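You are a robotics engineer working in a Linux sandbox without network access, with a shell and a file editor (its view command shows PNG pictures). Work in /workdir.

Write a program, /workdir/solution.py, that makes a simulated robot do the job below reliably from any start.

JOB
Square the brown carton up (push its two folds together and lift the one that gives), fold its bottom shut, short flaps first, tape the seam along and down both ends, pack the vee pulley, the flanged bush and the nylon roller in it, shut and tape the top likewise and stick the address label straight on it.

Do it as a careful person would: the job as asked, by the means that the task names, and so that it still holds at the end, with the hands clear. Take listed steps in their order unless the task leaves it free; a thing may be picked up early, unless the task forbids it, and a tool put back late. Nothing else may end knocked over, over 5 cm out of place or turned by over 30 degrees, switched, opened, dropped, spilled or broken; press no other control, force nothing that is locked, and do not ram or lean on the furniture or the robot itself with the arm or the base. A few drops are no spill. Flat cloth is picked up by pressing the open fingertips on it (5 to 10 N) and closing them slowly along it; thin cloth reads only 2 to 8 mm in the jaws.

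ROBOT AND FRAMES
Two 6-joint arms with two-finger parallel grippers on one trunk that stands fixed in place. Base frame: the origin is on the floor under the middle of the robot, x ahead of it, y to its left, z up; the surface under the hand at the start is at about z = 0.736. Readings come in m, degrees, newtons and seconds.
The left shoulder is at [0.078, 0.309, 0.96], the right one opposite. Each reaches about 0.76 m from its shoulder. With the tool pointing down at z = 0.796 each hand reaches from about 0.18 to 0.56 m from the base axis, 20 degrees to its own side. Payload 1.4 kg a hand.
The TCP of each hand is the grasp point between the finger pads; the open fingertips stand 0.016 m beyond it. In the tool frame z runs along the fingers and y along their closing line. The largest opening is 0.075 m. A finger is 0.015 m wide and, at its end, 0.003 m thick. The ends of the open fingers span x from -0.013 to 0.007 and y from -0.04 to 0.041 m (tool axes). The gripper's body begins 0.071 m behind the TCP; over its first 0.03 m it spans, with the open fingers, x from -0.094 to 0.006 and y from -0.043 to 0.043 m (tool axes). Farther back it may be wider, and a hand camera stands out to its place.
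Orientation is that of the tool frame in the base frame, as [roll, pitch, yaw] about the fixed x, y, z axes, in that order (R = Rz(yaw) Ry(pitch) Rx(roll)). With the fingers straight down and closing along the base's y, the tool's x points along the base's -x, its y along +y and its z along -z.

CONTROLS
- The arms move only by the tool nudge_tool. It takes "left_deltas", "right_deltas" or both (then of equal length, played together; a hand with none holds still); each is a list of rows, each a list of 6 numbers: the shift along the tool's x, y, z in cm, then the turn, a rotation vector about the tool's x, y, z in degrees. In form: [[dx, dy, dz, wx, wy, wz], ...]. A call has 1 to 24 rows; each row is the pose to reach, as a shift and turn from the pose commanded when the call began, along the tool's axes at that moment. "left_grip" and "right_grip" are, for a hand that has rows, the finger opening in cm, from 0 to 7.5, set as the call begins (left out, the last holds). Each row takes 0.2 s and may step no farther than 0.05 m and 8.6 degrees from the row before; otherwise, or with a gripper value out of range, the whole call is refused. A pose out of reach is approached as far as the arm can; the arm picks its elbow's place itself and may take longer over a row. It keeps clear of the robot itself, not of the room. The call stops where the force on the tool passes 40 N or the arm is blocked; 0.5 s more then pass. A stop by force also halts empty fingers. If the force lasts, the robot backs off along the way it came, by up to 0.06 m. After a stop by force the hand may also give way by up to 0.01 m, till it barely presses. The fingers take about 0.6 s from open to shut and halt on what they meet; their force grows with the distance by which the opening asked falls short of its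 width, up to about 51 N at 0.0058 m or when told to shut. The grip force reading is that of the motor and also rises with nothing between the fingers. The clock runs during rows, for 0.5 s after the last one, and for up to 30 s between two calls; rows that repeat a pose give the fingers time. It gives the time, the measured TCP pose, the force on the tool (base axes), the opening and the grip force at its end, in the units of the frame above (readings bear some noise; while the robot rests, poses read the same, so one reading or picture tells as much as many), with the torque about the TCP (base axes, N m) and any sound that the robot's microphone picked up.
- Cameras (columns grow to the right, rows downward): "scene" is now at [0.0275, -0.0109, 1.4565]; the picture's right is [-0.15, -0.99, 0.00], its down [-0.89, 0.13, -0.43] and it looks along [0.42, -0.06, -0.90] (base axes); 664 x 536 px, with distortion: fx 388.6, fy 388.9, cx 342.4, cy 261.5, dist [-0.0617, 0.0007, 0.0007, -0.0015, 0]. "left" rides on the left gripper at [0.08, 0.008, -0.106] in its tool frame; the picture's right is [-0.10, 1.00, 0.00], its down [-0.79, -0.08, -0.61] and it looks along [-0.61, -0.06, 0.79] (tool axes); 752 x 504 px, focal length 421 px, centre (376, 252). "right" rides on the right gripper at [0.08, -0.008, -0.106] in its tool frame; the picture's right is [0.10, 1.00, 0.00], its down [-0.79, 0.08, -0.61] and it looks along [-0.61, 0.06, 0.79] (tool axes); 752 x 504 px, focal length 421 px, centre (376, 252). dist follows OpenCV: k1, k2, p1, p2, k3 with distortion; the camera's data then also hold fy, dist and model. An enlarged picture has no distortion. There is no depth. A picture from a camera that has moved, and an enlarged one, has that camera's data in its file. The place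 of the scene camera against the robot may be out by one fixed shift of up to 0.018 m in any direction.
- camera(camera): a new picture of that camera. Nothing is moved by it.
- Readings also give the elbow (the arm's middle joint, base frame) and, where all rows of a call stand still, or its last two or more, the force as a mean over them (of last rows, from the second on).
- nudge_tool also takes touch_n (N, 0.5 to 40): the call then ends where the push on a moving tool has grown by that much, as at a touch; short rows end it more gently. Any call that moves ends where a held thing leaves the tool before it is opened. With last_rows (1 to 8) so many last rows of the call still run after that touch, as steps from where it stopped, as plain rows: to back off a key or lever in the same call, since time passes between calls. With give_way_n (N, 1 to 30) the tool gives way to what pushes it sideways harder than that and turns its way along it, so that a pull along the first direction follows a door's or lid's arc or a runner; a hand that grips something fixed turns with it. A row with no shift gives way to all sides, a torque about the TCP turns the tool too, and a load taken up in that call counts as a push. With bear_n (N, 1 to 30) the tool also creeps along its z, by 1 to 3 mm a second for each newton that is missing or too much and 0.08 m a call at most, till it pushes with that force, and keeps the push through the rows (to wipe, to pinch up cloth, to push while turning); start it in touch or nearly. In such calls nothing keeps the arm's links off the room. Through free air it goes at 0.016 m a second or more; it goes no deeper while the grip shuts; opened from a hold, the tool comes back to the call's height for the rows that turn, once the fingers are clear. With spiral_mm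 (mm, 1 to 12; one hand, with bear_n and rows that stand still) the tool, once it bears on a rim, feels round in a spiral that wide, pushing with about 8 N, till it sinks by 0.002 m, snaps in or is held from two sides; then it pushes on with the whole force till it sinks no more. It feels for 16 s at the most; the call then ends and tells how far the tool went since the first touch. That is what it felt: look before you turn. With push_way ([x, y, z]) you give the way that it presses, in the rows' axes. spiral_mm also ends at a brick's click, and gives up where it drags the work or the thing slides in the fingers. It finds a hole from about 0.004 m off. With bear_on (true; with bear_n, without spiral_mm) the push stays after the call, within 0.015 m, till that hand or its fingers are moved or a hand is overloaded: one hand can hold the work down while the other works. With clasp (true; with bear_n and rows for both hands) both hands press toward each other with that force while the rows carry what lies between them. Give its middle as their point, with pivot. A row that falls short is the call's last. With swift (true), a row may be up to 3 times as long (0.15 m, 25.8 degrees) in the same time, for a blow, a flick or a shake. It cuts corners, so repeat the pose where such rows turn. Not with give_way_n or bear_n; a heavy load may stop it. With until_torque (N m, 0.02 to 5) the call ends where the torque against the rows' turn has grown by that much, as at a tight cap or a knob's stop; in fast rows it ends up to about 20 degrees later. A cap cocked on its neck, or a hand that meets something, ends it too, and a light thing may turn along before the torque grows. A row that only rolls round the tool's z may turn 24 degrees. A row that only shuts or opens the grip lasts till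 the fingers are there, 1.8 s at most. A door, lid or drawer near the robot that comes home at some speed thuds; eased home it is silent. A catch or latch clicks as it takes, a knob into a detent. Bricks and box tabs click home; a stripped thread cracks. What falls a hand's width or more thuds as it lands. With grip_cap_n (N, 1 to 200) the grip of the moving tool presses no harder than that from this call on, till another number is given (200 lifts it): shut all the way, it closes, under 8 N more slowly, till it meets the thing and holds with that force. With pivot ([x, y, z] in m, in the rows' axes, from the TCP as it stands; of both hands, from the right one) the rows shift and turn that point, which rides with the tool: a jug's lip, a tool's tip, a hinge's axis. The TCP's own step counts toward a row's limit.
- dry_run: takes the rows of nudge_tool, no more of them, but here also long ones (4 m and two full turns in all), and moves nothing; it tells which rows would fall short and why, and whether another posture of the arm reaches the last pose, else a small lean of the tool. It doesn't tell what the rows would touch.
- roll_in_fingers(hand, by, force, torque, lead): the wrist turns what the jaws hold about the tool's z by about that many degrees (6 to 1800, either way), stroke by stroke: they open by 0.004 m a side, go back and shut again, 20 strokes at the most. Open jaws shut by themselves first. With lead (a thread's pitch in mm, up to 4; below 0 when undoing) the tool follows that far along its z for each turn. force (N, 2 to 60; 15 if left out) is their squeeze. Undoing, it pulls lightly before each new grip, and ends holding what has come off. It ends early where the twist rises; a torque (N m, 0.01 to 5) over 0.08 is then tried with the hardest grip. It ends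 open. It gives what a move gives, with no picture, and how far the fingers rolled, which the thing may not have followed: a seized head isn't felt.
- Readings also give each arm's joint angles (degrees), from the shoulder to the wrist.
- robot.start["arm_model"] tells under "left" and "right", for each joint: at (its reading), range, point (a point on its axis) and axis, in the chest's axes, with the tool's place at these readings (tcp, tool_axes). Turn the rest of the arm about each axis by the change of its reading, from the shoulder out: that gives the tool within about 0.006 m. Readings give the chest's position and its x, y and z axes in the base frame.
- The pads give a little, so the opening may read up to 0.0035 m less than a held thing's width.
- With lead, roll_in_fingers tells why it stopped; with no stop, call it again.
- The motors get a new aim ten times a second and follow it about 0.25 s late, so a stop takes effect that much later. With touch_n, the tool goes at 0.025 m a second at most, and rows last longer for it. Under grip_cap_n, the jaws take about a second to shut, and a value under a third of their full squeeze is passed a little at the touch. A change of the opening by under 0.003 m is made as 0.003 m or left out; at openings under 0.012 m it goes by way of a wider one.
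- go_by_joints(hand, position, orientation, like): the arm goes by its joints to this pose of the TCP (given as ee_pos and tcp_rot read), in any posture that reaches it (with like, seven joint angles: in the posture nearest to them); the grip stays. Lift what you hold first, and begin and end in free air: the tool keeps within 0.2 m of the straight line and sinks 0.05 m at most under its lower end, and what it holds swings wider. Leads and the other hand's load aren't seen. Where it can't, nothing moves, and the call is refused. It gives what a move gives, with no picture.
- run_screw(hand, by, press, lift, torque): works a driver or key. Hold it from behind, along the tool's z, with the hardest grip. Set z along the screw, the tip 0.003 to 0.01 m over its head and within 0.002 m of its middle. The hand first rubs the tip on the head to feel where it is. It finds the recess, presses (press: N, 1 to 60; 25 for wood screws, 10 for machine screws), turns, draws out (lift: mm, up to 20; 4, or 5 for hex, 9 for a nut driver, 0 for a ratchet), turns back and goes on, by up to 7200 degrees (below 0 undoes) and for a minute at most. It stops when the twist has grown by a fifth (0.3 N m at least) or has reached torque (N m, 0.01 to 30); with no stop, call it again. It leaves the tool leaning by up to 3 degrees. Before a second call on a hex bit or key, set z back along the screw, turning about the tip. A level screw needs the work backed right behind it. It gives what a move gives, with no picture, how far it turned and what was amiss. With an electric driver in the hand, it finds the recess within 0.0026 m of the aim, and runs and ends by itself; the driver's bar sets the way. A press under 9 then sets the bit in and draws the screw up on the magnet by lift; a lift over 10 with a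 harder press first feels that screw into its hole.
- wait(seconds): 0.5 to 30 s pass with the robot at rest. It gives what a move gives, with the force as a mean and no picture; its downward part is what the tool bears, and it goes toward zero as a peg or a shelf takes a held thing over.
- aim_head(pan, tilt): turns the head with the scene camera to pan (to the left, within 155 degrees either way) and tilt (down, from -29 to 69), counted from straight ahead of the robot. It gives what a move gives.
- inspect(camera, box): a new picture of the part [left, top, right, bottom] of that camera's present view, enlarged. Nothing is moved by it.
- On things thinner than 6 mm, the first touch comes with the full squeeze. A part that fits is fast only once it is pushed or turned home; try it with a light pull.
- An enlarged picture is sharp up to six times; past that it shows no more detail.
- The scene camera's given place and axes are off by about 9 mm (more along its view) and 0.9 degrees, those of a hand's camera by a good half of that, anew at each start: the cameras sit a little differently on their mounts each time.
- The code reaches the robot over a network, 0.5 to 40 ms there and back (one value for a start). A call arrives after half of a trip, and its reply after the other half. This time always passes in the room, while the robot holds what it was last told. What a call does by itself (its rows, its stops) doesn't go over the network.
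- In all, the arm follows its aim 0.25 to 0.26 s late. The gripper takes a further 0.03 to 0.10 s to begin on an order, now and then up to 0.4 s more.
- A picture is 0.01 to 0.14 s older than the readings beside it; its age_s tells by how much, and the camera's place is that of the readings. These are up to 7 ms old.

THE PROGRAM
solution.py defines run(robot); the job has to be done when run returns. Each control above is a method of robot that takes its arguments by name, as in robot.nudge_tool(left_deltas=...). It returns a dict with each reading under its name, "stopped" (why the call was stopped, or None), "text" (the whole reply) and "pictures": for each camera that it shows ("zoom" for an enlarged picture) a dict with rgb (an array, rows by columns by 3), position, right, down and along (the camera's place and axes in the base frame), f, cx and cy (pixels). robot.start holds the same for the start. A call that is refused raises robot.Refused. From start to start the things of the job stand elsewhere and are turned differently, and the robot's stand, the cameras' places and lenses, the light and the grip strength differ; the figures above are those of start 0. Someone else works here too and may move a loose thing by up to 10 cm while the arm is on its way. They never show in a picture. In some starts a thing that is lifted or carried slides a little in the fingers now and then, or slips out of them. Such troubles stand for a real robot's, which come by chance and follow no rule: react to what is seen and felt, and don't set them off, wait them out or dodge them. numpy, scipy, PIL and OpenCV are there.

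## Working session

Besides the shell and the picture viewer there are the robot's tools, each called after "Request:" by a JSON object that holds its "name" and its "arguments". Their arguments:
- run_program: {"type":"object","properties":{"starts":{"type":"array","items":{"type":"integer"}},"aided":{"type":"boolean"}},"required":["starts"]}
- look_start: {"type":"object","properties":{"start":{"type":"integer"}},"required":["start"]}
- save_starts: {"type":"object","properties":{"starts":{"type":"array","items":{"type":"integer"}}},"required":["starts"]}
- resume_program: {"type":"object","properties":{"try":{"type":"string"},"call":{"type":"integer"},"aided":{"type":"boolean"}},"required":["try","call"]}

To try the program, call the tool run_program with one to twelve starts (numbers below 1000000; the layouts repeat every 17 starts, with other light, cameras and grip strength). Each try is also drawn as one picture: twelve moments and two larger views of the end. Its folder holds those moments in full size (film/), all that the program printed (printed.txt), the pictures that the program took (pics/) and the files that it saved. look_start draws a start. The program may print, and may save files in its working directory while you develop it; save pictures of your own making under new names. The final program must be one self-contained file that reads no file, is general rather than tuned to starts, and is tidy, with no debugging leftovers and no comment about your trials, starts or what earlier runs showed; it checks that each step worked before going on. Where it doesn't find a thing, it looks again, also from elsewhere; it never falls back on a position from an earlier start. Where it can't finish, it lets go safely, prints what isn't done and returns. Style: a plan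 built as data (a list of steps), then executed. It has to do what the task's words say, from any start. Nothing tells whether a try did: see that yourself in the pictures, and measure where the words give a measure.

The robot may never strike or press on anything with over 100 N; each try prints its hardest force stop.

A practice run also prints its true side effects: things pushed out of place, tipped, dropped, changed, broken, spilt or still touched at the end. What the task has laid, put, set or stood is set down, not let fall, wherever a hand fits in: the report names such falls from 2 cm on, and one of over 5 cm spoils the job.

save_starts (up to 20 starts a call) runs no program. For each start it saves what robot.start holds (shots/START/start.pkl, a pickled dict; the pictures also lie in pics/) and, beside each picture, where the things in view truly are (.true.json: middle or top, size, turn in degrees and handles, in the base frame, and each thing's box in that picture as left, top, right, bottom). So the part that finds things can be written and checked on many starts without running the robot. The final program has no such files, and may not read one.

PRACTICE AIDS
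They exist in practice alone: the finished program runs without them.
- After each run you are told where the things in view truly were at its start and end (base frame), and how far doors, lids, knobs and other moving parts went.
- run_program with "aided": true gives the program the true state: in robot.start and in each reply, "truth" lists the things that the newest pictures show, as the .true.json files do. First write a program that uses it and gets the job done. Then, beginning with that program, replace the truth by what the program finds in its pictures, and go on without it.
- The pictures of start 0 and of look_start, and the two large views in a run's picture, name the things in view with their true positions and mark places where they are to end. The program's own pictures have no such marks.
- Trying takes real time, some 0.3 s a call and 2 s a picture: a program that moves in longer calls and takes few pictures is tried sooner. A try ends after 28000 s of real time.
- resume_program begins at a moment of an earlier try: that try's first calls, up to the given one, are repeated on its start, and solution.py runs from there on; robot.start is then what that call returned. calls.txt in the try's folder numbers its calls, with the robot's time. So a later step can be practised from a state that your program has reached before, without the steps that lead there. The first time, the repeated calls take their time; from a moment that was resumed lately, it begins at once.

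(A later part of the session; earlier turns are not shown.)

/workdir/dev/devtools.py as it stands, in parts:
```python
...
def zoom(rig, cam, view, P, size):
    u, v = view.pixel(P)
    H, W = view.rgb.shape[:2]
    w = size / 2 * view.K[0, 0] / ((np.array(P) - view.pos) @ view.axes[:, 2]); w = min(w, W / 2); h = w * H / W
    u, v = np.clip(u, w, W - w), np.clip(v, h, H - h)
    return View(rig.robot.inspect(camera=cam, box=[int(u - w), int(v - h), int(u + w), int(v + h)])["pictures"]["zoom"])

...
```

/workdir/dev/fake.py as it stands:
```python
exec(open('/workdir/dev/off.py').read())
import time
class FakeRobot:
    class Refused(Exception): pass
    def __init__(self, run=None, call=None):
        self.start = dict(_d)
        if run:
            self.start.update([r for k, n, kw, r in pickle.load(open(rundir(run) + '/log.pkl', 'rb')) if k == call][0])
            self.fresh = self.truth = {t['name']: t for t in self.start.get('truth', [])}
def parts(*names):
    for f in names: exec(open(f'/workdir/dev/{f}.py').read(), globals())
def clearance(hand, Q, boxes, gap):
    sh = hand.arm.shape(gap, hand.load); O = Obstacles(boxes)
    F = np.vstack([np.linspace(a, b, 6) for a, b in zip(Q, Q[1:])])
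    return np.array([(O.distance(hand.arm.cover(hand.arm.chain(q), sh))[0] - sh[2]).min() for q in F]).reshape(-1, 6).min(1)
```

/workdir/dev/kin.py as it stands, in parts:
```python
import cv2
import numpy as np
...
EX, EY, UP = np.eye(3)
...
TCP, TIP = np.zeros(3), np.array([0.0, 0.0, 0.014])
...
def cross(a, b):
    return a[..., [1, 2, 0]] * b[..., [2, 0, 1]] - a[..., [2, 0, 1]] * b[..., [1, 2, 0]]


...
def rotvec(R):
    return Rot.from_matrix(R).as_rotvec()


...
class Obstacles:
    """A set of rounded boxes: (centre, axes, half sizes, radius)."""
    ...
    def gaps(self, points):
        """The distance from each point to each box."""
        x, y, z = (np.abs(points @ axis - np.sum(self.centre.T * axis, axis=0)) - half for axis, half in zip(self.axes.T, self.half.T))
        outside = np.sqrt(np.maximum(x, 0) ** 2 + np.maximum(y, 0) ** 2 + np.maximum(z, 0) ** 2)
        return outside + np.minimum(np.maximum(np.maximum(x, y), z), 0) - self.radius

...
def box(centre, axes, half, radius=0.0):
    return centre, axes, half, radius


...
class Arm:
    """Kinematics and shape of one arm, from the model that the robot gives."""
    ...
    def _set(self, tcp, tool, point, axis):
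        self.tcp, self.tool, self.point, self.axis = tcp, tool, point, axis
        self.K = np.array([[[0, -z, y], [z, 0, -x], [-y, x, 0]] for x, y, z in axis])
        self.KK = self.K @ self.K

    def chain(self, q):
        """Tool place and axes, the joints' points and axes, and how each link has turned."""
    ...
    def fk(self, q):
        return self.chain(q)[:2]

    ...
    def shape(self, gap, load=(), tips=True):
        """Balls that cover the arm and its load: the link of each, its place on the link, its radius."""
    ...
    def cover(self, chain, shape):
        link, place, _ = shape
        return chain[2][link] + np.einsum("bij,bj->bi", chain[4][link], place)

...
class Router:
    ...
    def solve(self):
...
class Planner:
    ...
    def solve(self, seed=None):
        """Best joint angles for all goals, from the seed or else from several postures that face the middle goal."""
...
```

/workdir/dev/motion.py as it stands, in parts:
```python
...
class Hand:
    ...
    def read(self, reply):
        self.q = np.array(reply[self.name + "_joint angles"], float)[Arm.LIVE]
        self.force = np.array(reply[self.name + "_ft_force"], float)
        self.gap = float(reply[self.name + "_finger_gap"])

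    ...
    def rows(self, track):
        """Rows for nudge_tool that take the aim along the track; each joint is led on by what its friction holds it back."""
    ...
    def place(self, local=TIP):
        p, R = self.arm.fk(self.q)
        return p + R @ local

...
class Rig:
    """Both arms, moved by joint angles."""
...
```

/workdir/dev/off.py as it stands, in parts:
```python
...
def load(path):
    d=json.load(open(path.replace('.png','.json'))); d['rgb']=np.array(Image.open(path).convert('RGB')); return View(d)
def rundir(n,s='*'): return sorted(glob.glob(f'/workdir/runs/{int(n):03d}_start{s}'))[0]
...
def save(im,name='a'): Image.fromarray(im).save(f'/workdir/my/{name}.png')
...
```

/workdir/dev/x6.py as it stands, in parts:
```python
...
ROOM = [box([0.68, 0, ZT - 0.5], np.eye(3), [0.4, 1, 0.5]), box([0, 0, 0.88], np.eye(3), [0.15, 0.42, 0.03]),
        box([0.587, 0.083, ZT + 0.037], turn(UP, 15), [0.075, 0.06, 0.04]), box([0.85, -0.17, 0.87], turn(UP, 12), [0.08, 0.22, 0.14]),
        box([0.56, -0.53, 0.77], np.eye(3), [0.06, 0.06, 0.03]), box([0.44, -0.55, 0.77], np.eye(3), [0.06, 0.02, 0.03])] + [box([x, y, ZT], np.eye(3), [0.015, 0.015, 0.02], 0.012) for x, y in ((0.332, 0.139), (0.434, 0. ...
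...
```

View /workdir/my/a.png

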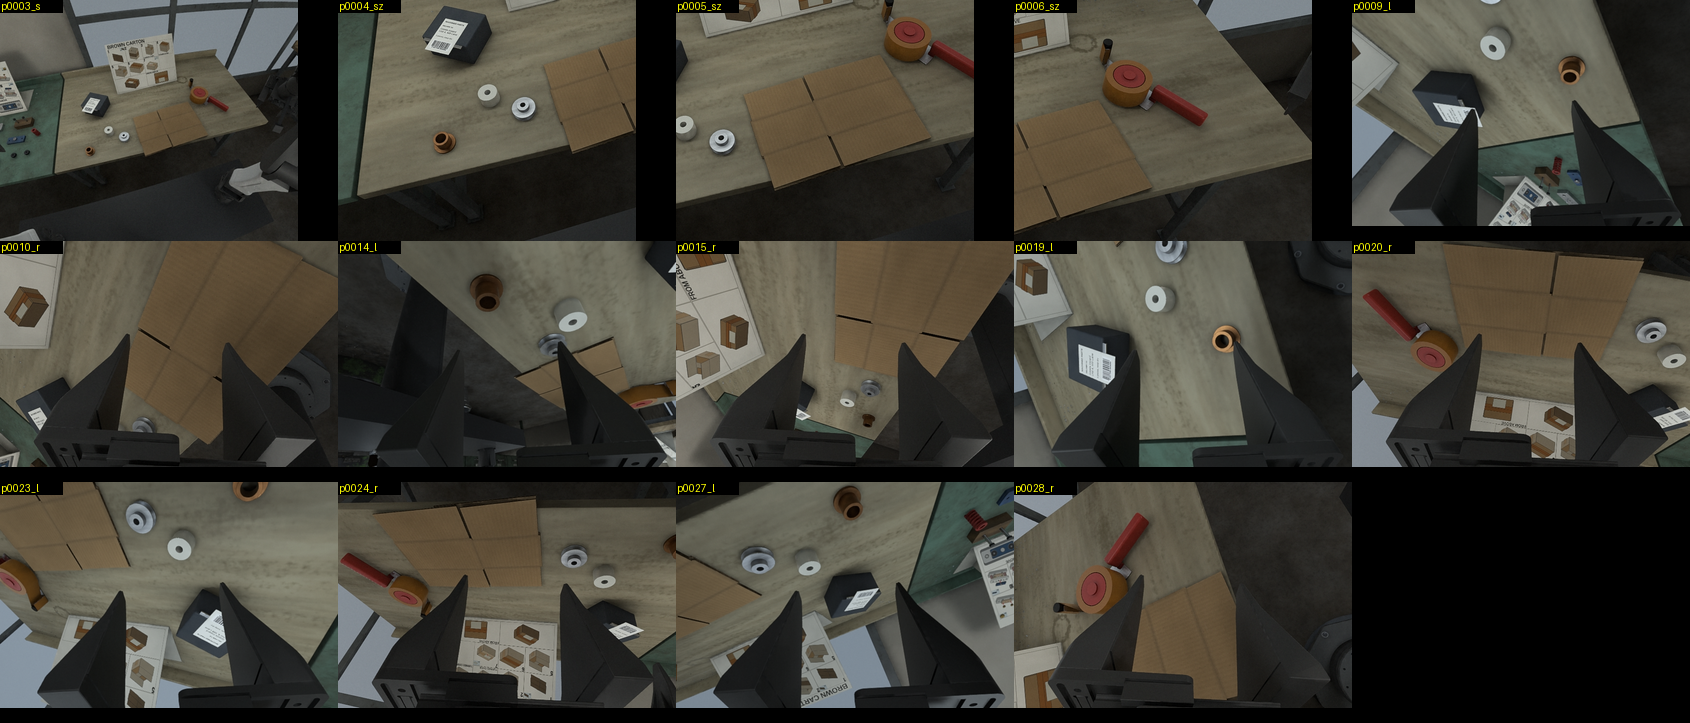

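```bash
cd /workdir; cat > dev/cam.py <<'E'
# ---------------------------------------------------------------- pictures


class View:
    """A picture with its camera's data."""

    def __init__(self, picture):
        self.rgb = np.asarray(picture["rgb"])
        self.place = np.array(picture["position"], float)
        self.axes = Rot.from_matrix(np.column_stack([picture[key] for key in ("right", "down", "along")])).as_matrix()
        self.K = np.array([[picture["f"], 0, picture["cx"]], [0, picture.get("fy", picture["f"]), picture["cy"]], [0, 0, 1.0]])
        self.dist = np.array(picture.get("dist", np.zeros(5)), float)

    def posed(self, place, axes):
        view = copy.copy(self)
        view.place, view.axes = place, axes
        return view

    def pixel(self, points):
        c = (np.asarray(points, float) - self.place) @ self.axes
        depth = np.maximum(c[..., 2], 0.002)
        x, y = c[..., 0] / depth, c[..., 1] / depth
        if self.dist.any():
            k1, k2, p1, p2, k3 = self.dist
            r2 = np.minimum(x * x + y * y, 3.0)
            k = 1 + r2 * (k1 + r2 * (k2 + r2 * k3)) + (r2 < 3) * 2 * (p1 * y + p2 * x)
            x, y = x * k + p2 * r2, y * k + p1 * r2
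        return np.stack([self.K[0, 0] * x + self.K[0, 2], self.K[1, 1] * y + self.K[1, 2]], axis=-1)

    def ray(self, pixels):
        pixels = np.asarray(pixels, float)
        xy = cv2.undistortPoints(pixels.reshape(-1, 1, 2), self.K, self.dist).reshape(-1, 2)
        return (np.column_stack([xy, np.ones(len(xy))]) @ self.axes.T).reshape(pixels.shape[:-1] + (3,))

    def at_height(self, pixels, z):
        way = self.ray(pixels)
        return self.place + way * ((z - self.place[2]) / way[..., 2:])

    def sample(self, points, image=None):
        """What the picture, or an image made from it, shows at a grid of points; zero outside it."""
        at = np.clip(self.pixel(points), -10, 1e4).astype(np.float32)
        return cv2.remap(self.rgb if image is None else image, at[..., 0], at[..., 1], cv2.INTER_LINEAR)
E
sed -i 's/^import cv2$/import copy\n\nimport cv2/' dev/kin.py; sed -i 's/view\.pos/view.place/' dev/devtools.py
cat > /tmp/t.py <<'E'
exec(open('/workdir/dev/off.py').read())
RES=0.00125
X,Y=np.meshgrid(np.arange(0.95,0.15,-RES),np.arange(0.35,-0.8,-RES),indexing='ij'); G=np.dstack([X,Y,0*X+0.741])
def tones(rgb):
    l=np.log(cv2.GaussianBlur(rgb.astype(np.float32),(0,0),1.0)+4)
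    return np.dstack([l[...,1],l[...,0]-l[...,1],l[...,1]-l[...,2]])
out=[]
for s in (6,9,12):
    d=rundir(50,s); row=[]
    for f in [sorted(glob.glob(d+'/**/p0005_sz.png',recursive=True))[0]]+sorted(glob.glob(d+'/**/p00*_[lr].png',recursive=True))[4:6]:
        v=load(f); im=v.sample(G); t=tones(im); ok=im.min(2)>0
        cand=ok&(t[...,0]>4)&(t[...,2]>0.08)&(np.abs(t[...,1]-0.06)<0.12)
        m=np.median(t[cand],0); print(s,f[-12:],m,t[cand].std(0))
        g=t[...,0]; b=cv2.GaussianBlur(g,(0,0),0.8)-cv2.GaussianBlur(g,(0,0),5)
        vis=np.dstack([128+b*2500,128+(t[...,1]-m[1])*500,128+(t[...,2]-m[2])*500])
        row.append(np.vstack([np.dstack([vis[...,0]]*3)[120:560,0:560]]))
    row.append(np.dstack([vis[...,1],vis[...,2],vis[...,2]])[120:560,100:660])
    out.append(np.hstack(row))
save(cv2.resize(np.clip(np.vstack(out),0,255).astype(np.uint8),None,fx=0.75,fy=0.75,interpolation=cv2.INTER_AREA))
E
python3 /tmp/t.py
```

```text
6 p0005_sz.png [4.8891 0.0694 0.1517] [0.1758 0.0174 0.0186]
6 /p0019_l.png [5.0295 0.0877 0.1675] [0.196  0.0153 0.0262]
6 /p0020_r.png [4.9197 0.0894 0.1859] [0.2002 0.0174 0.0298]
9 p0005_sz.png [4.5893 0.0465 0.1919] [0.1512 0.0526 0.0601]
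9 /p0019_l.png [4.7507 0.0099 0.1475] [0.1661 0.0291 0.0277]
9 /p0020_r.png [4.5556 0.0523 0.1814] [0.1337 0.0277 0.0341]
12 p0005_sz.png [4.7364 0.0525 0.1285] [0.1512 0.0283 0.0304]
12 /p0019_l.png [4.7021 0.0895 0.1605] [0.1401 0.0108 0.0159]
12 /p0020_r.png [4.9249 0.0358 0.1283] [0.1733 0.0601 0.0619]
```

View /workdir/my/a.png

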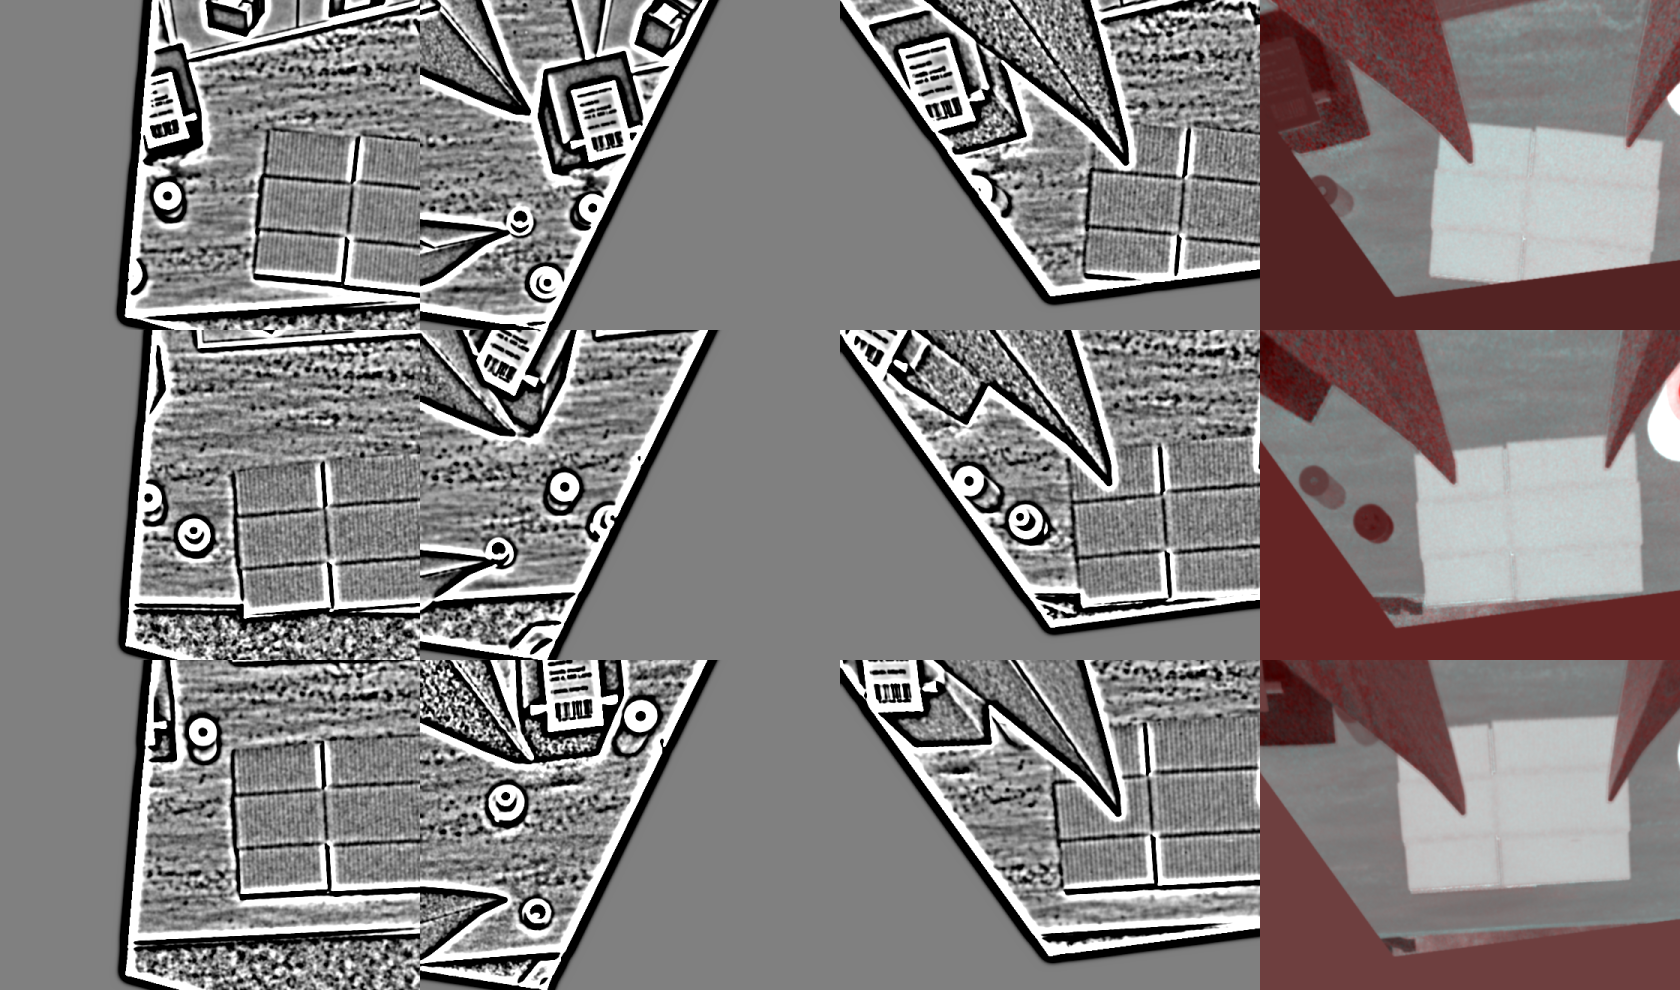

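```bash
cd /workdir; cat > dev/grain.py <<'E'
def blur(image, sigma):
    return cv2.GaussianBlur(image.astype(np.float32), (0, 0), sigma)


def grown(mask, pixels):
    """The mask widened by so many pixels, or narrowed if below zero."""
    disc = cv2.getStructuringElement(cv2.MORPH_ELLIPSE, (2 * abs(pixels) + 1,) * 2)
    return (cv2.dilate if pixels > 0 else cv2.erode)(mask.astype(np.uint8), disc) > 0


def tones(rgb, sigma=1.0):
    """Logarithms of brightness, of red against green and of green against blue."""
    red, green, blue = np.log(blur(rgb, sigma) + 4).transpose(2, 0, 1)
    return np.dstack([green, red - green, green - blue])


def wood_tone(images):
    """The tones of the table, as the most common beige in these images."""
    seen = np.vstack([tones(rgb)[::3, ::3].reshape(-1, 3) for rgb in images])
    seen, tone = seen[seen[:, 0] > 4], np.array([0, 0.06, 0.16])
    for reach in (0.1, 0.06, 0.04, 0.03):
        tone = np.median(seen[np.linalg.norm((seen - tone)[:, 1:], axis=1) < reach], axis=0)
    return tone


def bare(colours):
    """Where tones, counted from the table's, are those of wood."""
    light, red, yellow = colours.transpose(2, 0, 1)
    return (np.abs(light) < 0.7) & (np.abs(red) < 0.05) & (yellow > -0.05) & (yellow < 0.09)


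class Chart:
    """A grid of points on the level of the table, to see pictures from above."""

    def __init__(self, height, step=0.00125, x=(0.95, 0.15), y=(0.35, -0.8)):
        self.step, self.corner = step, np.array([x[0], y[0], height])
        self.points = self.point(np.dstack(np.meshgrid(np.arange((y[0] - y[1]) / step), np.arange((x[0] - x[1]) / step))))

    def point(self, pixels):
        return self.corner - self.step * np.asarray(pixels, float) @ [EY, EX]

    def pixel(self, points):
        return (self.corner - points)[..., [1, 0]] / self.step


def grain(rgb, wood):
    """The fine pattern of the wood in a picture from above, and where there is wood."""
    mask = grown(grown(bare(tones(rgb) - wood), 1), -6).astype(np.float32)
    light = np.log(rgb.sum(axis=2) + 12.0) * mask
    fine, coarse = (blur(light, sigma) / (blur(mask, sigma) + 1e-6) for sigma in (0.9, 4))
    return np.clip(fine - coarse, -0.06, 0.06) * mask, mask


def match_grain(seen, known, reach, half=18):
    """Pairs of pixels at which two pictures from above show the same piece of wood."""
    (pattern, mask), pairs, edge = seen, [], half + reach
    other = np.pad(known[0], edge) + np.random.default_rng(0).normal(0, 0.012, np.add(mask.shape, 2 * edge)).astype(np.float32) * (1 - np.pad(known[1], edge))
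    for row, col in half + half * np.argwhere(cv2.blur(mask, (2 * half,) * 2)[half:-half:half, half:-half:half] > 0.8):
        score = cv2.matchTemplate(other[row:row + 2 * edge, col:col + 2 * edge], pattern[row - half:row + half, col - half:col + half], cv2.TM_CCOEFF_NORMED)
        _, best, _, (x, y) = cv2.minMaxLoc(score)
        if best > 0.55 and 0 < x < 2 * reach and 0 < y < 2 * reach:
            fine = [(a - c) / (2 * (a - 2 * b + c) - 1e-9) for a, b, c in (score[y, x - 1:x + 2], score[y - 1:y + 2, x])]
            pairs.append([col, row, col + x - reach + fine[0], row + y - reach + fine[1]])
    if len(pairs) < 10:
        return np.zeros((2, 0, 2))
    pairs = np.array(pairs).reshape(-1, 2, 2).transpose(1, 0, 2)
    agree = cv2.findHomography(pairs[0].copy(), pairs[1].copy(), cv2.RANSAC, 1.5)[1].ravel() > 0
    return pairs[:, agree & (agree.sum() >= 10)]
E
cat > /tmp/t.py <<'E'
exec(open('/workdir/dev/fake.py').read()); parts('grain')
data={}
for s in (6,9,12):
    d=rundir(50,s); ch=Chart(0.741); log={k:r for k,n,kw,r in pickle.load(open(d+'/log.pkl','rb'))}
    Z=[load(f) for f in sorted(glob.glob(d+'/**/p*_sz.png',recursive=True))]
    top=np.zeros(ch.points.shape,np.uint8)
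    for v in Z:
        ok=v.sample(ch.points,np.ones(v.rgb.shape[:2],np.float32))>0.999; top[ok]=v.sample(ch.points)[ok]
    known=grain(top,wood_tone([top])); rows=[]
    for h in 'lr':
        fs=sorted(glob.glob(d+f'/**/p*_{h}.png',recursive=True))[:-1]; V=[load(f) for f in fs]; wood=wood_tone([v.rgb for v in V[:5]]); t=time.time()
        for f,v in zip(fs,V):
            k=int(os.path.basename(f)[1:5]); q=np.array(log[k][('left' if h=='l' else 'right')+'_joint angles'])[Arm.LIVE]; w=v
            for reach in (45,8,4):
                a,b=match_grain(grain(w.sample(ch.points,cv2.GaussianBlur(v.rgb,(0,0),0.8)),wood),known,reach)
                if not len(a): break
                px=w.pixel(ch.point(a)); X=ch.point(b)
                mk=lambda x:v.posed(v.place+x[:3],Rot.from_rotvec(x[3:]).as_matrix()@v.axes)
                r=least_squares(lambda x:np.r_[(mk(x).pixel(X)-px).ravel(),x[:3]/0.02,x[3:]/0.07],np.zeros(6),loss='soft_l1'); w=mk(r.x)
                if reach==45: n0=len(a)
            if len(a): rows.append((h,k,q,v.place,v.axes,v.K,px,Z[0].pixel(X),w.place,w.axes)); print(f'{h}{k}:{n0}/{len(a)}/{np.sqrt(np.mean(r.fun**2)):.1f}/{np.degrees(np.linalg.norm(r.x[3:])):.1f}',end=' ')
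            else: print(f'{h}{k}:FAIL',end=' ')
        print(time.time()-t)
    Z[0].rgb=None; data[s]=(Z[0].__dict__,rows)
pickle.dump(data,open('/tmp/cal.pkl','wb'))
E
python3 /tmp/t.py
```

```text
Traceback (most recent call last):
  File "/tmp/t.py", line 13, in <module>
    k=int(os.path.basename(f)[1:5]); q=np.array(log[k][('left' if h=='l' else 'right')+'_joint angles'])[Arm.LIVE]; w=v
                                                ~~~~~~^^^^^^^^^^^^^^^^^^^^^^^^^^^^^^^^^^^^^^^^^^^^^^^^^
KeyError: 'left_joint angles'
```

```bash
cd /workdir; sed -i "s/q=np.array(log\[k\]\[/q=np.array(log[max(j for j in log if j<k and 'left_joint angles' in log[j])][/" /tmp/t.py; python3 /tmp/t.py
```

```text
l9:134/148/0.2/3.0 l14:135/180/0.3/2.7 l19:111/120/0.3/2.1 l23:197/263/0.2/2.3 l27:180/248/0.3/3.1 l31:178/288/0.3/1.9 l35:171/199/0.2/2.9 l40:100/116/0.3/2.1 l44:185/213/0.2/1.8 l48:113/170/0.3/2.3 l52:114/191/0.3/2.1 l56:154/192/0.2/2.0 l60:122/196/0.3/2.6 l64:199/241/0.2/1.6 l68:139/194/0.1/1.9 l72:152/271/0.2/2.2 l76:124/245/0.2/2.3 l80:114/132/0.4/2.6 5.741613864898682
r10:84/75/0.2/3.3 r15:129/131/0.2/3.5 r20:238/235/0.3/2.6 r24:210/267/0.3/3.2 r28:183/188/0.2/1.6 r32:99/119/0.3/4.3 r36:167/180/0.2/2.8 r41:117/108/0.3/3.8 r45:207/192/0.3/2.3 r49:146/185/0.3/3.2 r53:136/168/0.2/3.3 r57:155/182/0.2/3.6 r61:77/82/0.2/3.5 r65:199/220/0.3/2.7 r69:132/110/0.2/3.1 r73:140/161/0.2/3.4 r77:213/227/0.2/3.4 r81:93/76/0.2/3.2 4.854171514511108
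l9:106/174/0.3/5.4 l14:124/137/0.3/3.8 l19:150/165/0.2/4.3 l23:183/272/0.2/4.0 l27:29/261/0.3/6.0 l31:225/257/0.3/4.0 l35:54/89/0.2/5.2 l40:165/185/0.2/4.3 l44:116/179/0.2/3.2 l48:65/225/0.3/5.6 l52:63/243/0.2/5.0 l56:192/209/0.2/3.4 l60:59/263/0.2/5.4 l64:117/276/0.3/4.8 l68:56/178/0.2/4.2 l72:72/259/0.2/5.5 l76:62/216/0.2/4.8 l80:142/135/0.3/4.5 5.800137758255005
r10:103/98/0.2/1.8 r15:182/191/0.2/1.7 r20:264/260/0.3/1.8 r24:256/276/0.3/2.2 r28:248/249/0.3/1.1 r32:143/144/0.2/2.0 r36:190/174/0.2/1.9 r41:144/135/0.3/2.1 r45:210/214/0.3/2.0 r49:181/176/0.2/1.4 r53:207/200/0.2/1.5 r57:189/188/0.2/1.8 r61:165/168/0.3/1.8 r65:248/257/0.3/2.1 r69:108/104/0.2/1.9 r73:158/157/0.2/2.3 r77:212/213/0.2/1.7 r81:139/130/0.2/1.7 5.1697752475738525
l9:152/152/0.3/3.3 l14:103/107/0.4/3.0 l19:121/116/0.4/3.2 l23:148/179/0.4/3.3 l27:151/186/0.3/3.5 l31:170/208/0.4/3.2 l35:98/101/0.4/3.4 l40:132/122/0.4/3.2 l44:82/120/0.3/3.5 l48:125/137/0.4/3.7 l52:126/165/0.3/3.8 l56:137/175/0.4/2.9 l60:160/180/0.4/3.5 l64:118/137/0.3/3.8 l68:66/104/0.3/3.4 l72:112/164/0.4/3.6 l76:107/134/0.3/3.6 l80:133/116/0.5/3.6 5.089114427566528
r10:85/78/0.2/1.7 r15:163/163/0.3/2.0 r20:268/240/0.5/2.6 r24:225/294/0.3/3.4 r28:203/205/0.2/1.2 r32:129/158/0.4/3.7 r36:135/118/0.3/2.0 r41:125/117/0.4/3.6 r45:212/196/0.3/1.8 r49:133/150/0.5/2.7 r53:175/186/0.3/2.9 r57:150/204/0.3/3.3 r61:169/163/0.3/2.1 r65:170/196/0.4/2.4 r69:46/40/0.4/1.6 r73:32/132/0.3/3.6 r77:225/225/0.3/2.4 r81:122/103/0.2/2.1 5.0037665367126465
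```

```bash
cd /workdir; cat > /tmp/t2.py <<'E'
exec(open('/workdir/dev/fake.py').read()); parts('grain')
data=pickle.load(open('/tmp/cal.pkl','rb'))
def torque(arm,q):
    p,R,pts,ax,_=arm.chain(q)
    M=[(1,(pts[1]+pts[2])/2,1.2),(2,(pts[2]+pts[3])/2,0.85),(3,(pts[3]+pts[4])/2,0.46),(4,p+R@[-0.044,0,-0.165],0.35),(5,p+R@[-0.035,0,-0.09],0.7)]
    return sum((np.arange(6)<=l)*(cross(ax,c-pts)@(-9.81*m*UP)) for l,c,m in M)
for s,(zd,rows) in data.items():
    st=pickle.load(open(f'/workdir/shots/{s}/start.pkl','rb')); A={h[0]:Arm(st['arm_model'][h],np.array(st['chest position'])) for h in('left','right')}
    Z=View.__new__(View); Z.__dict__=zd
    mount={}
    for h in 'lr':
        m=[(A[h].fk(r[2])[1].T@(r[3]-A[h].fk(r[2])[0]),A[h].fk(r[2])[1].T@r[4]) for r in rows if r[0]==h]
        mount[h]=np.mean([x[0] for x in m],0),Rot.from_matrix([x[1] for x in m]).mean().as_matrix()
        if s==6: print(h,mount[h][0],np.std([x[0] for x in m],0),np.degrees(np.std([rotvec(x[1]@mount[h][1].T) for x in m],0)))
    T=[torque(A[r[0]],r[2]) for r in rows]
    prev={}; D=[]
    for r in rows: D.append(np.sign(r[2]-prev.get(r[0],r[2]))); prev[r[0]]=r[2]
    rays=[Z.ray(r[7][::6]) for r in rows]
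    def res(x,use,extra=None):
        out=[]; Rz=Rot.from_rotvec(np.radians(x[3:6])).as_matrix(); pz=Z.place+x[:3]/1000
        for i,(r,t,d,ray) in enumerate(zip(rows,T,D,rays)):
            if extra is not None and i!=extra[0]: continue
            y=x[7:19] if r[0]=='l' else x[19:31]
            q=r[2]+y[:6]+use[0]*x[31:37]*t+use[1]*x[37:43]*np.tanh(t/0.05)+use[2]*x[43:49]*d+(extra[1] if extra else 0)
            p,R=A[r[0]].fk(q); c=p+R@(mount[r[0]][0]+y[6:9]/1000); C=R@Rot.from_rotvec(np.radians(y[9:12])).as_matrix()@mount[r[0]][1]
            w=ray@Rz.T; X=pz+w*((0.741+x[6]/1000-pz[2])/w[:,2:]); u=(X-c)@C@r[5].T
            out.append((u[:,:2]/u[:,2:]-r[6][::6]).ravel())
        if extra: return out[0]
        return np.concatenate(out+[x/np.r_[[12]*3,[.9]*3,6,([1.5]*6+[3]*3+[.4]*3)*2,[5]*18]])
    for use in((0,0,0),(1,0,0),(1,1,0),(1,1,1)):
        f=least_squares(res,np.zeros(49),args=(use,),max_nfev=6); x=f.x
        print(s,use,'rms',np.sqrt(np.mean(f.fun**2)).round(2),'zt',(0.741+x[6]/1000).round(4),x[:6].round(1),'sag',x[31:37].round(2),'back',x[37:43].round(2),'dir',x[43:].round(2))
    print(x[7:19].round(1),x[19:31].round(1))
    E=np.array([least_squares(lambda e:res(x,use,(i,e)),np.zeros(6)).x for i in range(len(rows))]); print('joint resid',E.std(0).round(2))
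E
python3 /tmp/t2.py
```

```text
l [ 0.081   0.0083 -0.1076] [0.0002 0.0002 0.0002] [0.0489 0.0442 0.0394]
r [ 0.0803 -0.0073 -0.1067] [0.0002 0.0002 0.0002] [0.06   0.0601 0.0471]
6 (0, 0, 0) rms 1.46 zt 0.7445 [-8.2  7.6 16.4 -0.4  0.5 -2.2] sag [0. 0. 0. 0. 0. 0.] back [0. 0. 0. 0. 0. 0.] dir [0. 0. 0. 0. 0. 0.]
6 (1, 0, 0) rms 1.27 zt 0.7467 [-8.2  9.  14.3 -0.5  0.5 -2.2] sag [ 0.    0.1   0.22  0.22  0.39 -1.6 ] back [0. 0. 0. 0. 0. 0.] dir [0. 0. 0. 0. 0. 0.]
6 (1, 1, 0) rms 1.23 zt 0.7444 [-8.2  8.3 12.3 -0.4  0.5 -2.2] sag [-0.    0.11  0.21  0.1   0.65 -6.38] back [-0.   -1.34 -0.22  0.16 -0.02  0.29] dir [0. 0. 0. 0. 0. 0.]
6 (1, 1, 1) rms 0.76 zt 0.7424 [-5.6  6.8 10.6 -0.5  0.5 -2.2] sag [ 0.    0.08  0.13  0.35  0.44 -1.78] back [ 0.   -0.76 -0.43  0.14  0.08  0.06] dir [-0.17 -0.08 -0.1  -0.1  -0.06 -0.08]
[ 2.  -0.3  0.2 -2.4 -0.8  1.3  2.4 -1.1 -7.8 -0.1  0.3 -0. ] [-1.9  0.2 -0.3  3.5  1.   0.9 -0.6  1.3  1.   0.  -0.6  0. ]
joint resid [0.2  0.48 0.88 0.6  0.2  0.24]
9 (0, 0, 0) rms 1.63 zt 0.7405 [-2.9 -2.  19.8  0.1  0.7 -0.5] sag [0. 0. 0. 0. 0. 0.] back [0. 0. 0. 0. 0. 0.] dir [0. 0. 0. 0. 0. 0.]
9 (1, 0, 0) rms 1.42 zt 0.7455 [-4.7 -0.6 17.6  0.1  0.6 -0.5] sag [ 0.    0.15  0.23  0.04  0.51 -0.28] back [0. 0. 0. 0. 0. 0.] dir [0. 0. 0. 0. 0. 0.]
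9 (1, 1, 0) rms 1.36 zt 0.7423 [-4.8 -1.3 14.7  0.1  0.6 -0.6] sag [-0.    0.15  0.16 -0.1   0.83 -0.59] back [ 0.   -2.2   0.91  0.23 -0.03  0.03] dir [0. 0. 0. 0. 0. 0.]
9 (1, 1, 1) rms 0.86 zt 0.7402 [-0.7 -3.  12.8  0.1  0.6 -0.5] sag [-0.    0.14  0.02  0.26  0.54  1.89] back [-0.   -1.54  0.78  0.17  0.08 -0.12] dir [-0.18 -0.12 -0.07 -0.06 -0.06 -0.09]
[-0.4 -0.   0.1  1.6 -2.  -4.7  5.8 -1.4  2.8 -0.5  0.7  0.4] [-0.2 -0.1  0.   1.7 -1.1 -0.2  3.6 -5.6 -1.   0.4  0.   0.2]
joint resid [0.31 0.63 1.2  0.88 0.32 0.33]
12 (0, 0, 0) rms 1.76 zt 0.7417 [-11.9  11.5  14.6  -0.4   1.   -1.2] sag [0. 0. 0. 0. 0. 0.] back [0. 0. 0. 0. 0. 0.] dir [0. 0. 0. 0. 0. 0.]
12 (1, 0, 0) rms 1.59 zt 0.7419 [-12.5  11.8  13.5  -0.3   0.9  -1.2] sag [-0.    0.06  0.45  0.07  0.99 -0.43] back [0. 0. 0. 0. 0. 0.] dir [0. 0. 0. 0. 0. 0.]
12 (1, 1, 0) rms 1.47 zt 0.7406 [-13.4  11.8  12.6  -0.4   0.9  -1.3] sag [-0.    0.08  0.39 -0.17  1.53  0.07] back [ 0.   -0.39 -0.28  0.3  -0.11 -0.05] dir [0. 0. 0. 0. 0. 0.]
12 (1, 1, 1) rms 1.08 zt 0.7418 [-12.3  12.2  12.5  -0.5   0.8  -1.2] sag [-0.    0.08  0.29 -0.01  0.77  0.08] back [ 0.   -0.16 -0.4   0.2   0.04  0.05] dir [-0.18 -0.06  0.01 -0.01 -0.04 -0.04]
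[ 1.6  0.  -0.5 -0.8  1.2 -1.4 -5.5 -1.  10.4 -0.5 -0.2  0.8] [-1.2 -0.1  0.1  1.8 -0.2  0.   6.6 -1.5 -6.3  0.8 -0.   0.6]
joint resid [0.41 0.65 1.15 0.85 0.46 0.42]
```

```bash
cd /workdir; python3 - <<'E'
s=open('/tmp/t2.py').read()
a=s.index("    def res(")
s=s[:a]+'''    def res(x,use):
        out=[]; Rz=Rot.from_rotvec(np.radians(x[3:6])).as_matrix(); pz=Z.place+x[:3]/1000; AA={}
        for h,o in(('l',0),('r',1)):
            a=AA[h]=copy.copy(A[h]); g=x[49+o*18:67+o*18].reshape(6,3)/1000*np.array([use[0]]+[use[1]]*5)[:,None]
            ax=a.axis+use[2]*np.radians(x[85+o*18:103+o*18].reshape(6,3))
            a._set(a.tcp+g.sum(0),a.tool,a.point+np.cumsum(g,0),ax/np.linalg.norm(ax,axis=1,keepdims=True))
        for i,(r,t,d,ray) in enumerate(zip(rows,T,D,rays)):
            y=x[7:19] if r[0]=='l' else x[19:31]
            q=r[2]+y[:6]+x[31:37]*t+np.clip(t/0.2-d,-1,1)*x[43:49]
            p,R=AA[r[0]].fk(q); c=p+R@(mount[r[0]][0]+y[6:9]/1000); C=R@Rot.from_rotvec(np.radians(y[9:12])).as_matrix()@mount[r[0]][1]
            w=(ray+use[3]*x[39]/100*Z.axes[:,2])@Rz.T; X=pz+w*((0.741+x[6]/1000-pz[2])/w[:,2:]); u=((X-c)@C*[1,1,1+use[3]*x[37+(r[0]=='r')]/100])@r[5].T
            out.append((u[:,:2]/u[:,2:]-r[6][::6]).ravel())
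        return np.concatenate(out+[x/np.r_[[12]*3,[.9]*3,6,([2]*6+[4]*3+[.4]*3)*2,[1]*18,[2]*36,[.3]*36]])
    for use in((0,0,0,0),(1,0,0,0),(0,0,0,1),(1,1,0,0),(1,1,1,0),(1,1,1,1)):
        f=least_squares(res,np.zeros(121),args=(use,),max_nfev=4,method='lm') if 0 else None
        x=np.zeros(121)
        for it in range(3):
            r0=res(x,use)
            if it<2: J=np.array([(res(x+1e-3*e,use)-r0)*1e3 for e in np.eye(121)]).T
            x=x-np.linalg.lstsq(J,r0,rcond=None)[0]
        print(s,use,'rms',np.sqrt(np.mean(res(x,use)**2)).round(2),'zt',(0.741+x[6]/1000).round(4),x[:3].round(1),'mounts',x[13:16].round(1),x[25:28].round(1),'f',x[37:40].round(2))
    print('sag',x[31:37].round(2),'dir',x[43:49].round(2),'len',x[49:85].std().round(2),'ax',x[85:].std().round(2))
'''
open('/tmp/t3.py','w').write(s)
E
python3 /tmp/t3.py
```

```text
l [ 0.081   0.0083 -0.1076] [0.0002 0.0002 0.0002] [0.0489 0.0442 0.0394]
r [ 0.0803 -0.0073 -0.1067] [0.0002 0.0002 0.0002] [0.06   0.0601 0.0471]
6 (0, 0, 0, 0) rms 0.84 zt 0.7433 [-4.7  7.6 10.7] mounts [ 2.1 -1.3 -8.9] [-0.9  2.   0.4] f [-0. -0. -0.]
6 (1, 0, 0, 0) rms 0.78 zt 0.7361 [-5.4  6.1 11.1] mounts [ 3.8 -1.5 -7.5] [0.4 2.6 1. ] f [-0. -0. -0.]
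6 (0, 0, 0, 1) rms 0.84 zt 0.7436 [-6.8  8.1 13.4] mounts [  2.6  -1.2 -10. ] [-0.3  1.9 -0.6] f [-0.29 -0.27  0.4 ]
6 (1, 1, 0, 0) rms 0.7 zt 0.7373 [-7.8  5.7  4.6] mounts [ 2.7 -1.4 -7.4] [-0.6  1.6  0.1] f [-0. -0.  0.]
6 (1, 1, 1, 0) rms 0.48 zt 0.7409 [-9.1  5.1  6.8] mounts [ 2.8 -1.6 -6.3] [-0.7  1.1 -0.8] f [ 0.  0. -0.]
6 (1, 1, 1, 1) rms 0.47 zt 0.7412 [-11.3   5.8   9.5] mounts [ 3.2 -1.6 -7.2] [-0.1  1.  -1.6] f [-0.28 -0.27  0.42]
sag [ 0.    0.02  0.14  0.28  0.56 -0.58] dir [ 0.16  0.04 -0.31  0.07  0.08  0.08] len 1.33 ax 0.24
9 (0, 0, 0, 0) rms 0.97 zt 0.7406 [ 0.8 -2.  13.5] mounts [ 5.6 -1.8  1.8] [ 3.1 -4.9 -1.7] f [ 0. -0.  0.]
9 (1, 0, 0, 0) rms 0.96 zt 0.7389 [ 0.7 -1.3 13.9] mounts [ 5.9 -1.8  1.9] [ 3.4 -4.7 -1.6] f [0. 0. 0.]
9 (0, 0, 0, 1) rms 0.93 zt 0.7414 [-10.5   1.8  27.3] mounts [ 7.5 -1.4 -1.6] [ 4.  -5.1 -2.8] f [-0.94 -0.29  2.06]
9 (1, 1, 0, 0) rms 0.86 zt 0.7386 [-2.4 -2.1  8.3] mounts [ 5.4 -1.6  0.8] [ 3.6 -6.3 -2.4] f [-0.  0. -0.]
9 (1, 1, 1, 0) rms 0.56 zt 0.7437 [-3.8 -0.8 11.3] mounts [ 5.8 -1.8  2.8] [ 3.9 -6.1 -2.1] f [-0.  0.  0.]
9 (1, 1, 1, 1) rms 0.55 zt 0.7441 [-6.5 -0.3 14.2] mounts [ 6.1 -1.8  2.1] [ 5.2 -6.2 -3.6] f [-0.19 -0.49  0.48]
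sag [-0.    0.05  0.07  0.14  0.47 -0.4 ] dir [ 0.18 -0.18 -0.13  0.11  0.11  0.07] len 0.75 ax 0.29
12 (0, 0, 0, 0) rms 1.04 zt 0.7479 [-15.5  16.1  16.8] mounts [-6.3 -2.7  7.8] [ 7.  -1.1 -8.7] f [ 0. -0.  0.]
12 (1, 0, 0, 0) rms 1.04 zt 0.7482 [-15.2  15.3  15.8] mounts [-6.4 -2.7  7.9] [ 6.7 -1.1 -8.8] f [ 0. -0.  0.]
12 (0, 0, 0, 1) rms 1.01 zt 0.7481 [-24.3  19.9  28.1] mounts [-5.6 -2.5  6.3] [ 6.4 -1.  -7.9] f [-0.48  0.26  1.73]
12 (1, 1, 0, 0) rms 0.93 zt 0.7458 [-17.3  14.7   9.8] mounts [-6.8 -2.8  5.5] [ 6.6 -1.8 -7.6] f [-0.  0.  0.]
12 (1, 1, 1, 0) rms 0.55 zt 0.7502 [-17.1  15.4  12.8] mounts [-7.5 -3.3  7.4] [ 6.1 -2.1 -6.5] f [ 0. -0.  0.]
12 (1, 1, 1, 1) rms 0.55 zt 0.7502 [-19.1  15.9  15.1] mounts [-7.5 -3.3  7.3] [ 6.4 -2.1 -6.9] f [-0.03 -0.14  0.39]
sag [ 0.    0.04  0.22 -0.08  0.68 -0.09] dir [ 0.15 -0.13 -0.37  0.19  0.07  0.07] len 1.08 ax 0.33
```

```bash
cd /workdir
cat >> /tmp/t3.py <<'E'
    for h,y in(('l',x[7:19]),('r',x[19:31])):
        fs=sorted(glob.glob(rundir(50,s)+f'/**/p*_{h}.png',recursive=True))[:8]; V=[load(f) for f in fs]
        M=np.sort([tones(v.rgb)[...,0] for v in V],axis=0)[-3]; wood=wood_tone([v.rgb for v in V]); dark=M<wood[0]-0.55
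        v=V[0].posed(mount[h][0]+y[6:9]/1000,Rot.from_rotvec(np.radians(y[9:12])).as_matrix()@mount[h][1])
        for sg in(-1,1):
            c=v.pixel(np.array([-0.003,sg*0.039,0.016])); r=np.argwhere(dark)[:,::-1]; r=r[np.linalg.norm(r-c,axis=1)<60]; t=r[r[:,1]<=r[:,1].min()+2]; px=np.array([t[:,0].mean(),t[:,1].min()])
            print('   tip',h,px.round(1),c.round(1),(1000*v.at_height(px,0.016)).round(1))
        IM.append(np.where(dark[...,None],0,np.dstack([np.exp(M)]*3)).clip(0,255).astype(np.uint8)[::2,::2])
save(np.vstack([np.hstack(IM[:3]),np.hstack(IM[3:])]))
E
sed -i 's/for use in((0,0,0,0),(1,0,0,0),(0,0,0,1),(1,1,0,0),(1,1,1,0),(1,1,1,1))/for use in((0,0,1,0),)/; s/^def torque/IM=[]\ndef torque/' /tmp/t3.py; python3 /tmp/t3.py
cat > /tmp/t4.py <<'E'
exec(open('/workdir/dev/fake.py').read()); parts('x6')
rig=Rig(FakeRobot()); rnd=np.random.default_rng(2)
room=[box([0.68,0,0.34],np.eye(3),[0.5,1,0.5]),ROOM[1],box([0.82,-0.17,0.87],np.eye(3),[0.25,0.3,0.16]),box([0.7,0.9,0.8],np.eye(3),[0.5,0.5,0.2])]
for h in (rig.left,rig.right):
    C=[]; sh=h.arm.shape(0.075)
    while len(C)<500:
        q=5*np.round(np.array([rnd.uniform(-30,65),rnd.uniform(0,70),rnd.uniform(40,140),rnd.uniform(-60,80),rnd.uniform(30,150),rnd.uniform(-110,110)])/5)
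        p,T=h.arm.fk(q)
        if not(0.87<p[2]<1.03) or (Obstacles(room).gaps(h.arm.cover(h.arm.chain(q),sh))-sh[2][:,None]).min()<0.035: continue
        d=T@[-0.3,0,0.95]; c=p+T@[0.08,0,-0.106]
        if d[2]>-0.6 or c[2]<0.97: continue
        x=c+d*(0.74-c[2])/d[2]
        if 0.42<x[0]<0.6 and -0.6<x[1]<0.2: C.append(q)
    def J(q,loc):
        p,T,pts,ax,turns=h.arm.chain(q); c=p+T@loc; cols=[]
        for i in range(6):
            for a,s in[(ax[i],2)]+[(e,0.3) for e in turns[i].T]: cols.append(np.r_[cross(a,c-pts[i])*17.5,a]*s)
        for e in T.T: cols.append(np.r_[0,0,0,e*0.4])
        return np.array(cols).T
    I=[(lambda j:j.T@j)(J(q,np.array([0,0,0.]))/np.array([1,1,1,.2,.2,.2])[:,None]) for q in C]
    W=[np.array(r[h.name+'_joint angles'])[Arm.LIVE] for n in(17,18,28,32,35,38,40,42,44,45,49) for k,_,_,r in pickle.load(open(rundir(n)+'/log.pkl','rb')) if 'left_joint angles' in r]
    P=sum((lambda j:j.T@j)(J(q,TIP)[:3]) for q in W)/len(W)
    def order(S):
        import itertools
        D=np.array([[np.linalg.norm((C[a]-C[b])*[1,1,1,1,1,.8]) for a in S] for b in S])
        return min(itertools.permutations(range(len(S))),key=lambda o:D[o[:-1],o[1:]].sum()+ (1 if h.side>0 else -1)*0.3*np.dot([C[S[i]][0] for i in o],range(len(S))))
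    cost=lambda S:np.trace(np.linalg.solve(np.eye(27)+sum(I[i] for i in S),P))
    S=list(range(6))
    for _ in range(4):
        for k in range(6): S[k]=min(range(len(C)),key=lambda i:cost(S[:k]+[i]+S[k+1:]))
    print(h.name,np.sqrt(cost(S)),np.sqrt(cost(range(6))),[C[S[i]].astype(int).tolist() for i in order(S)])
T={t['name']:t for k,_,_,r in pickle.load(open(rundir(49)+'/log.pkl','rb')) for t in r.get('truth',[])}
for n in('leaflet','label feeder','red tape gun'): print(T[n])
E
python3 /tmp/t4.py
```

```text
l [ 0.081   0.0083 -0.1076] [0.0002 0.0002 0.0002] [0.0489 0.0442 0.0394]
r [ 0.0803 -0.0073 -0.1067] [0.0002 0.0002 0.0002] [0.06   0.0601 0.0471]
6 (0, 0, 1, 0) rms 0.59 zt 0.744 [-8.   7.4 10.1] mounts [ 2.1 -1.6 -7.4] [-0.9  0.5  0.2] f [-0.  0.  0.]
sag [ 0.    0.05  0.17  0.32  0.33 -0.18] dir [ 0.16 -0.25 -0.23  0.06  0.1   0.09] len 0.0 ax 0.33
   tip l [270.9 215. ] [281.8 228.7] [  3.4 -41.6  16. ]
   tip l [488.1 195. ] [490.9 212.8] [ 4.6 37.5 16. ]
   tip r [253.6 191. ] [264.2 207.2] [  3.1 -42.1  16. ]
   tip r [487.2 209. ] [486.1 226.6] [ 4.3 37.5 16. ]
9 (0, 0, 1, 0) rms 0.58 zt 0.7448 [-3.7  0.2 12.9] mounts [ 5.7 -1.6  2.8] [ 4.  -6.2 -2.2] f [ 0. -0.  0.]
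sag [-0.    0.08  0.01  0.31  0.46 -0.31] dir [ 0.18 -0.44  0.09  0.1   0.12  0.08] len 0.0 ax 0.3
   tip l [268.1 243. ] [276.4 257.3] [  3.6 -40.4  16. ]
   tip l [494.5 224. ] [493.7 239.7] [ 3.7 38.8 16. ]
   tip r [283. 207.] [282.5 224.2] [  4.2 -38.5  16. ]
   tip r [506.6 227. ] [496.4 241.3] [ 3.6 40.9 16. ]
12 (0, 0, 1, 0) rms 0.58 zt 0.7518 [-16.9  16.8  15.6] mounts [-7.9 -3.3 10.3] [ 6.2 -2.2 -7.4] f [0. 0. 0.]
sag [0.   0.04 0.17 0.14 0.57 0.32] dir [ 0.15 -0.21 -0.28  0.16  0.07  0.06] len 0.0 ax 0.35
   tip l [254.8 215. ] [265.1 233.3] [  4.3 -40.4  16. ]
   tip l [505.2 192. ] [505.3 212.8] [ 4.6 38.3 16. ]
   tip r [276.4 201. ] [278.8 219.1] [  4.7 -39.5  16. ]
   tip r [491.9 221. ] [485.7 237.2] [ 4.5 39.4 16. ]
left 1.0944688949014243 1.6056781786268417 [[65, 5, 130, -5, 120, -100], [15, 25, 70, 75, 65, -85], [60, 55, 40, 50, 95, -75], [65, 45, 45, 75, 110, 50], [50, 55, 60, 10, 70, 100], [5, 10, 130, 0, 55, 80]]
right 1.0500477416815328 1.3469911420027028 [[0, 0, 130, 15, 60, 40], [5, 0, 95, 75, 100, 35], [5, 10, 85, 75, 55, -100], [20, 40, 45, 75, 60, -5], [60, 55, 45, 60, 120, -25], [65, 15, 120, 5, 115, -80]]
{'name': 'leaflet', 'centre': [0.832, -0.122, 0.875], 'size': [0.42, 0.193, 0.265], 'yaw': -76.0, 'tilt': 0, 'foot_top_z': [0.742, 1.007]}
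{'name': 'label feeder', 'centre': [0.587, 0.083, 0.779], 'size': [0.12, 0.118, 0.075], 'yaw': -75.0, 'tilt': 0, 'foot_top_z': [0.742, 0.817]}
{'name': 'red tape gun', 'centre': [0.6, -0.523, 0.771], 'size': [0.307, 0.125, 0.058], 'yaw': 4.0, 'tilt': 0, 'foot_top_z': [0.742, 0.8], 'handles': [[0.508, -0.547, 0.771]]}
```

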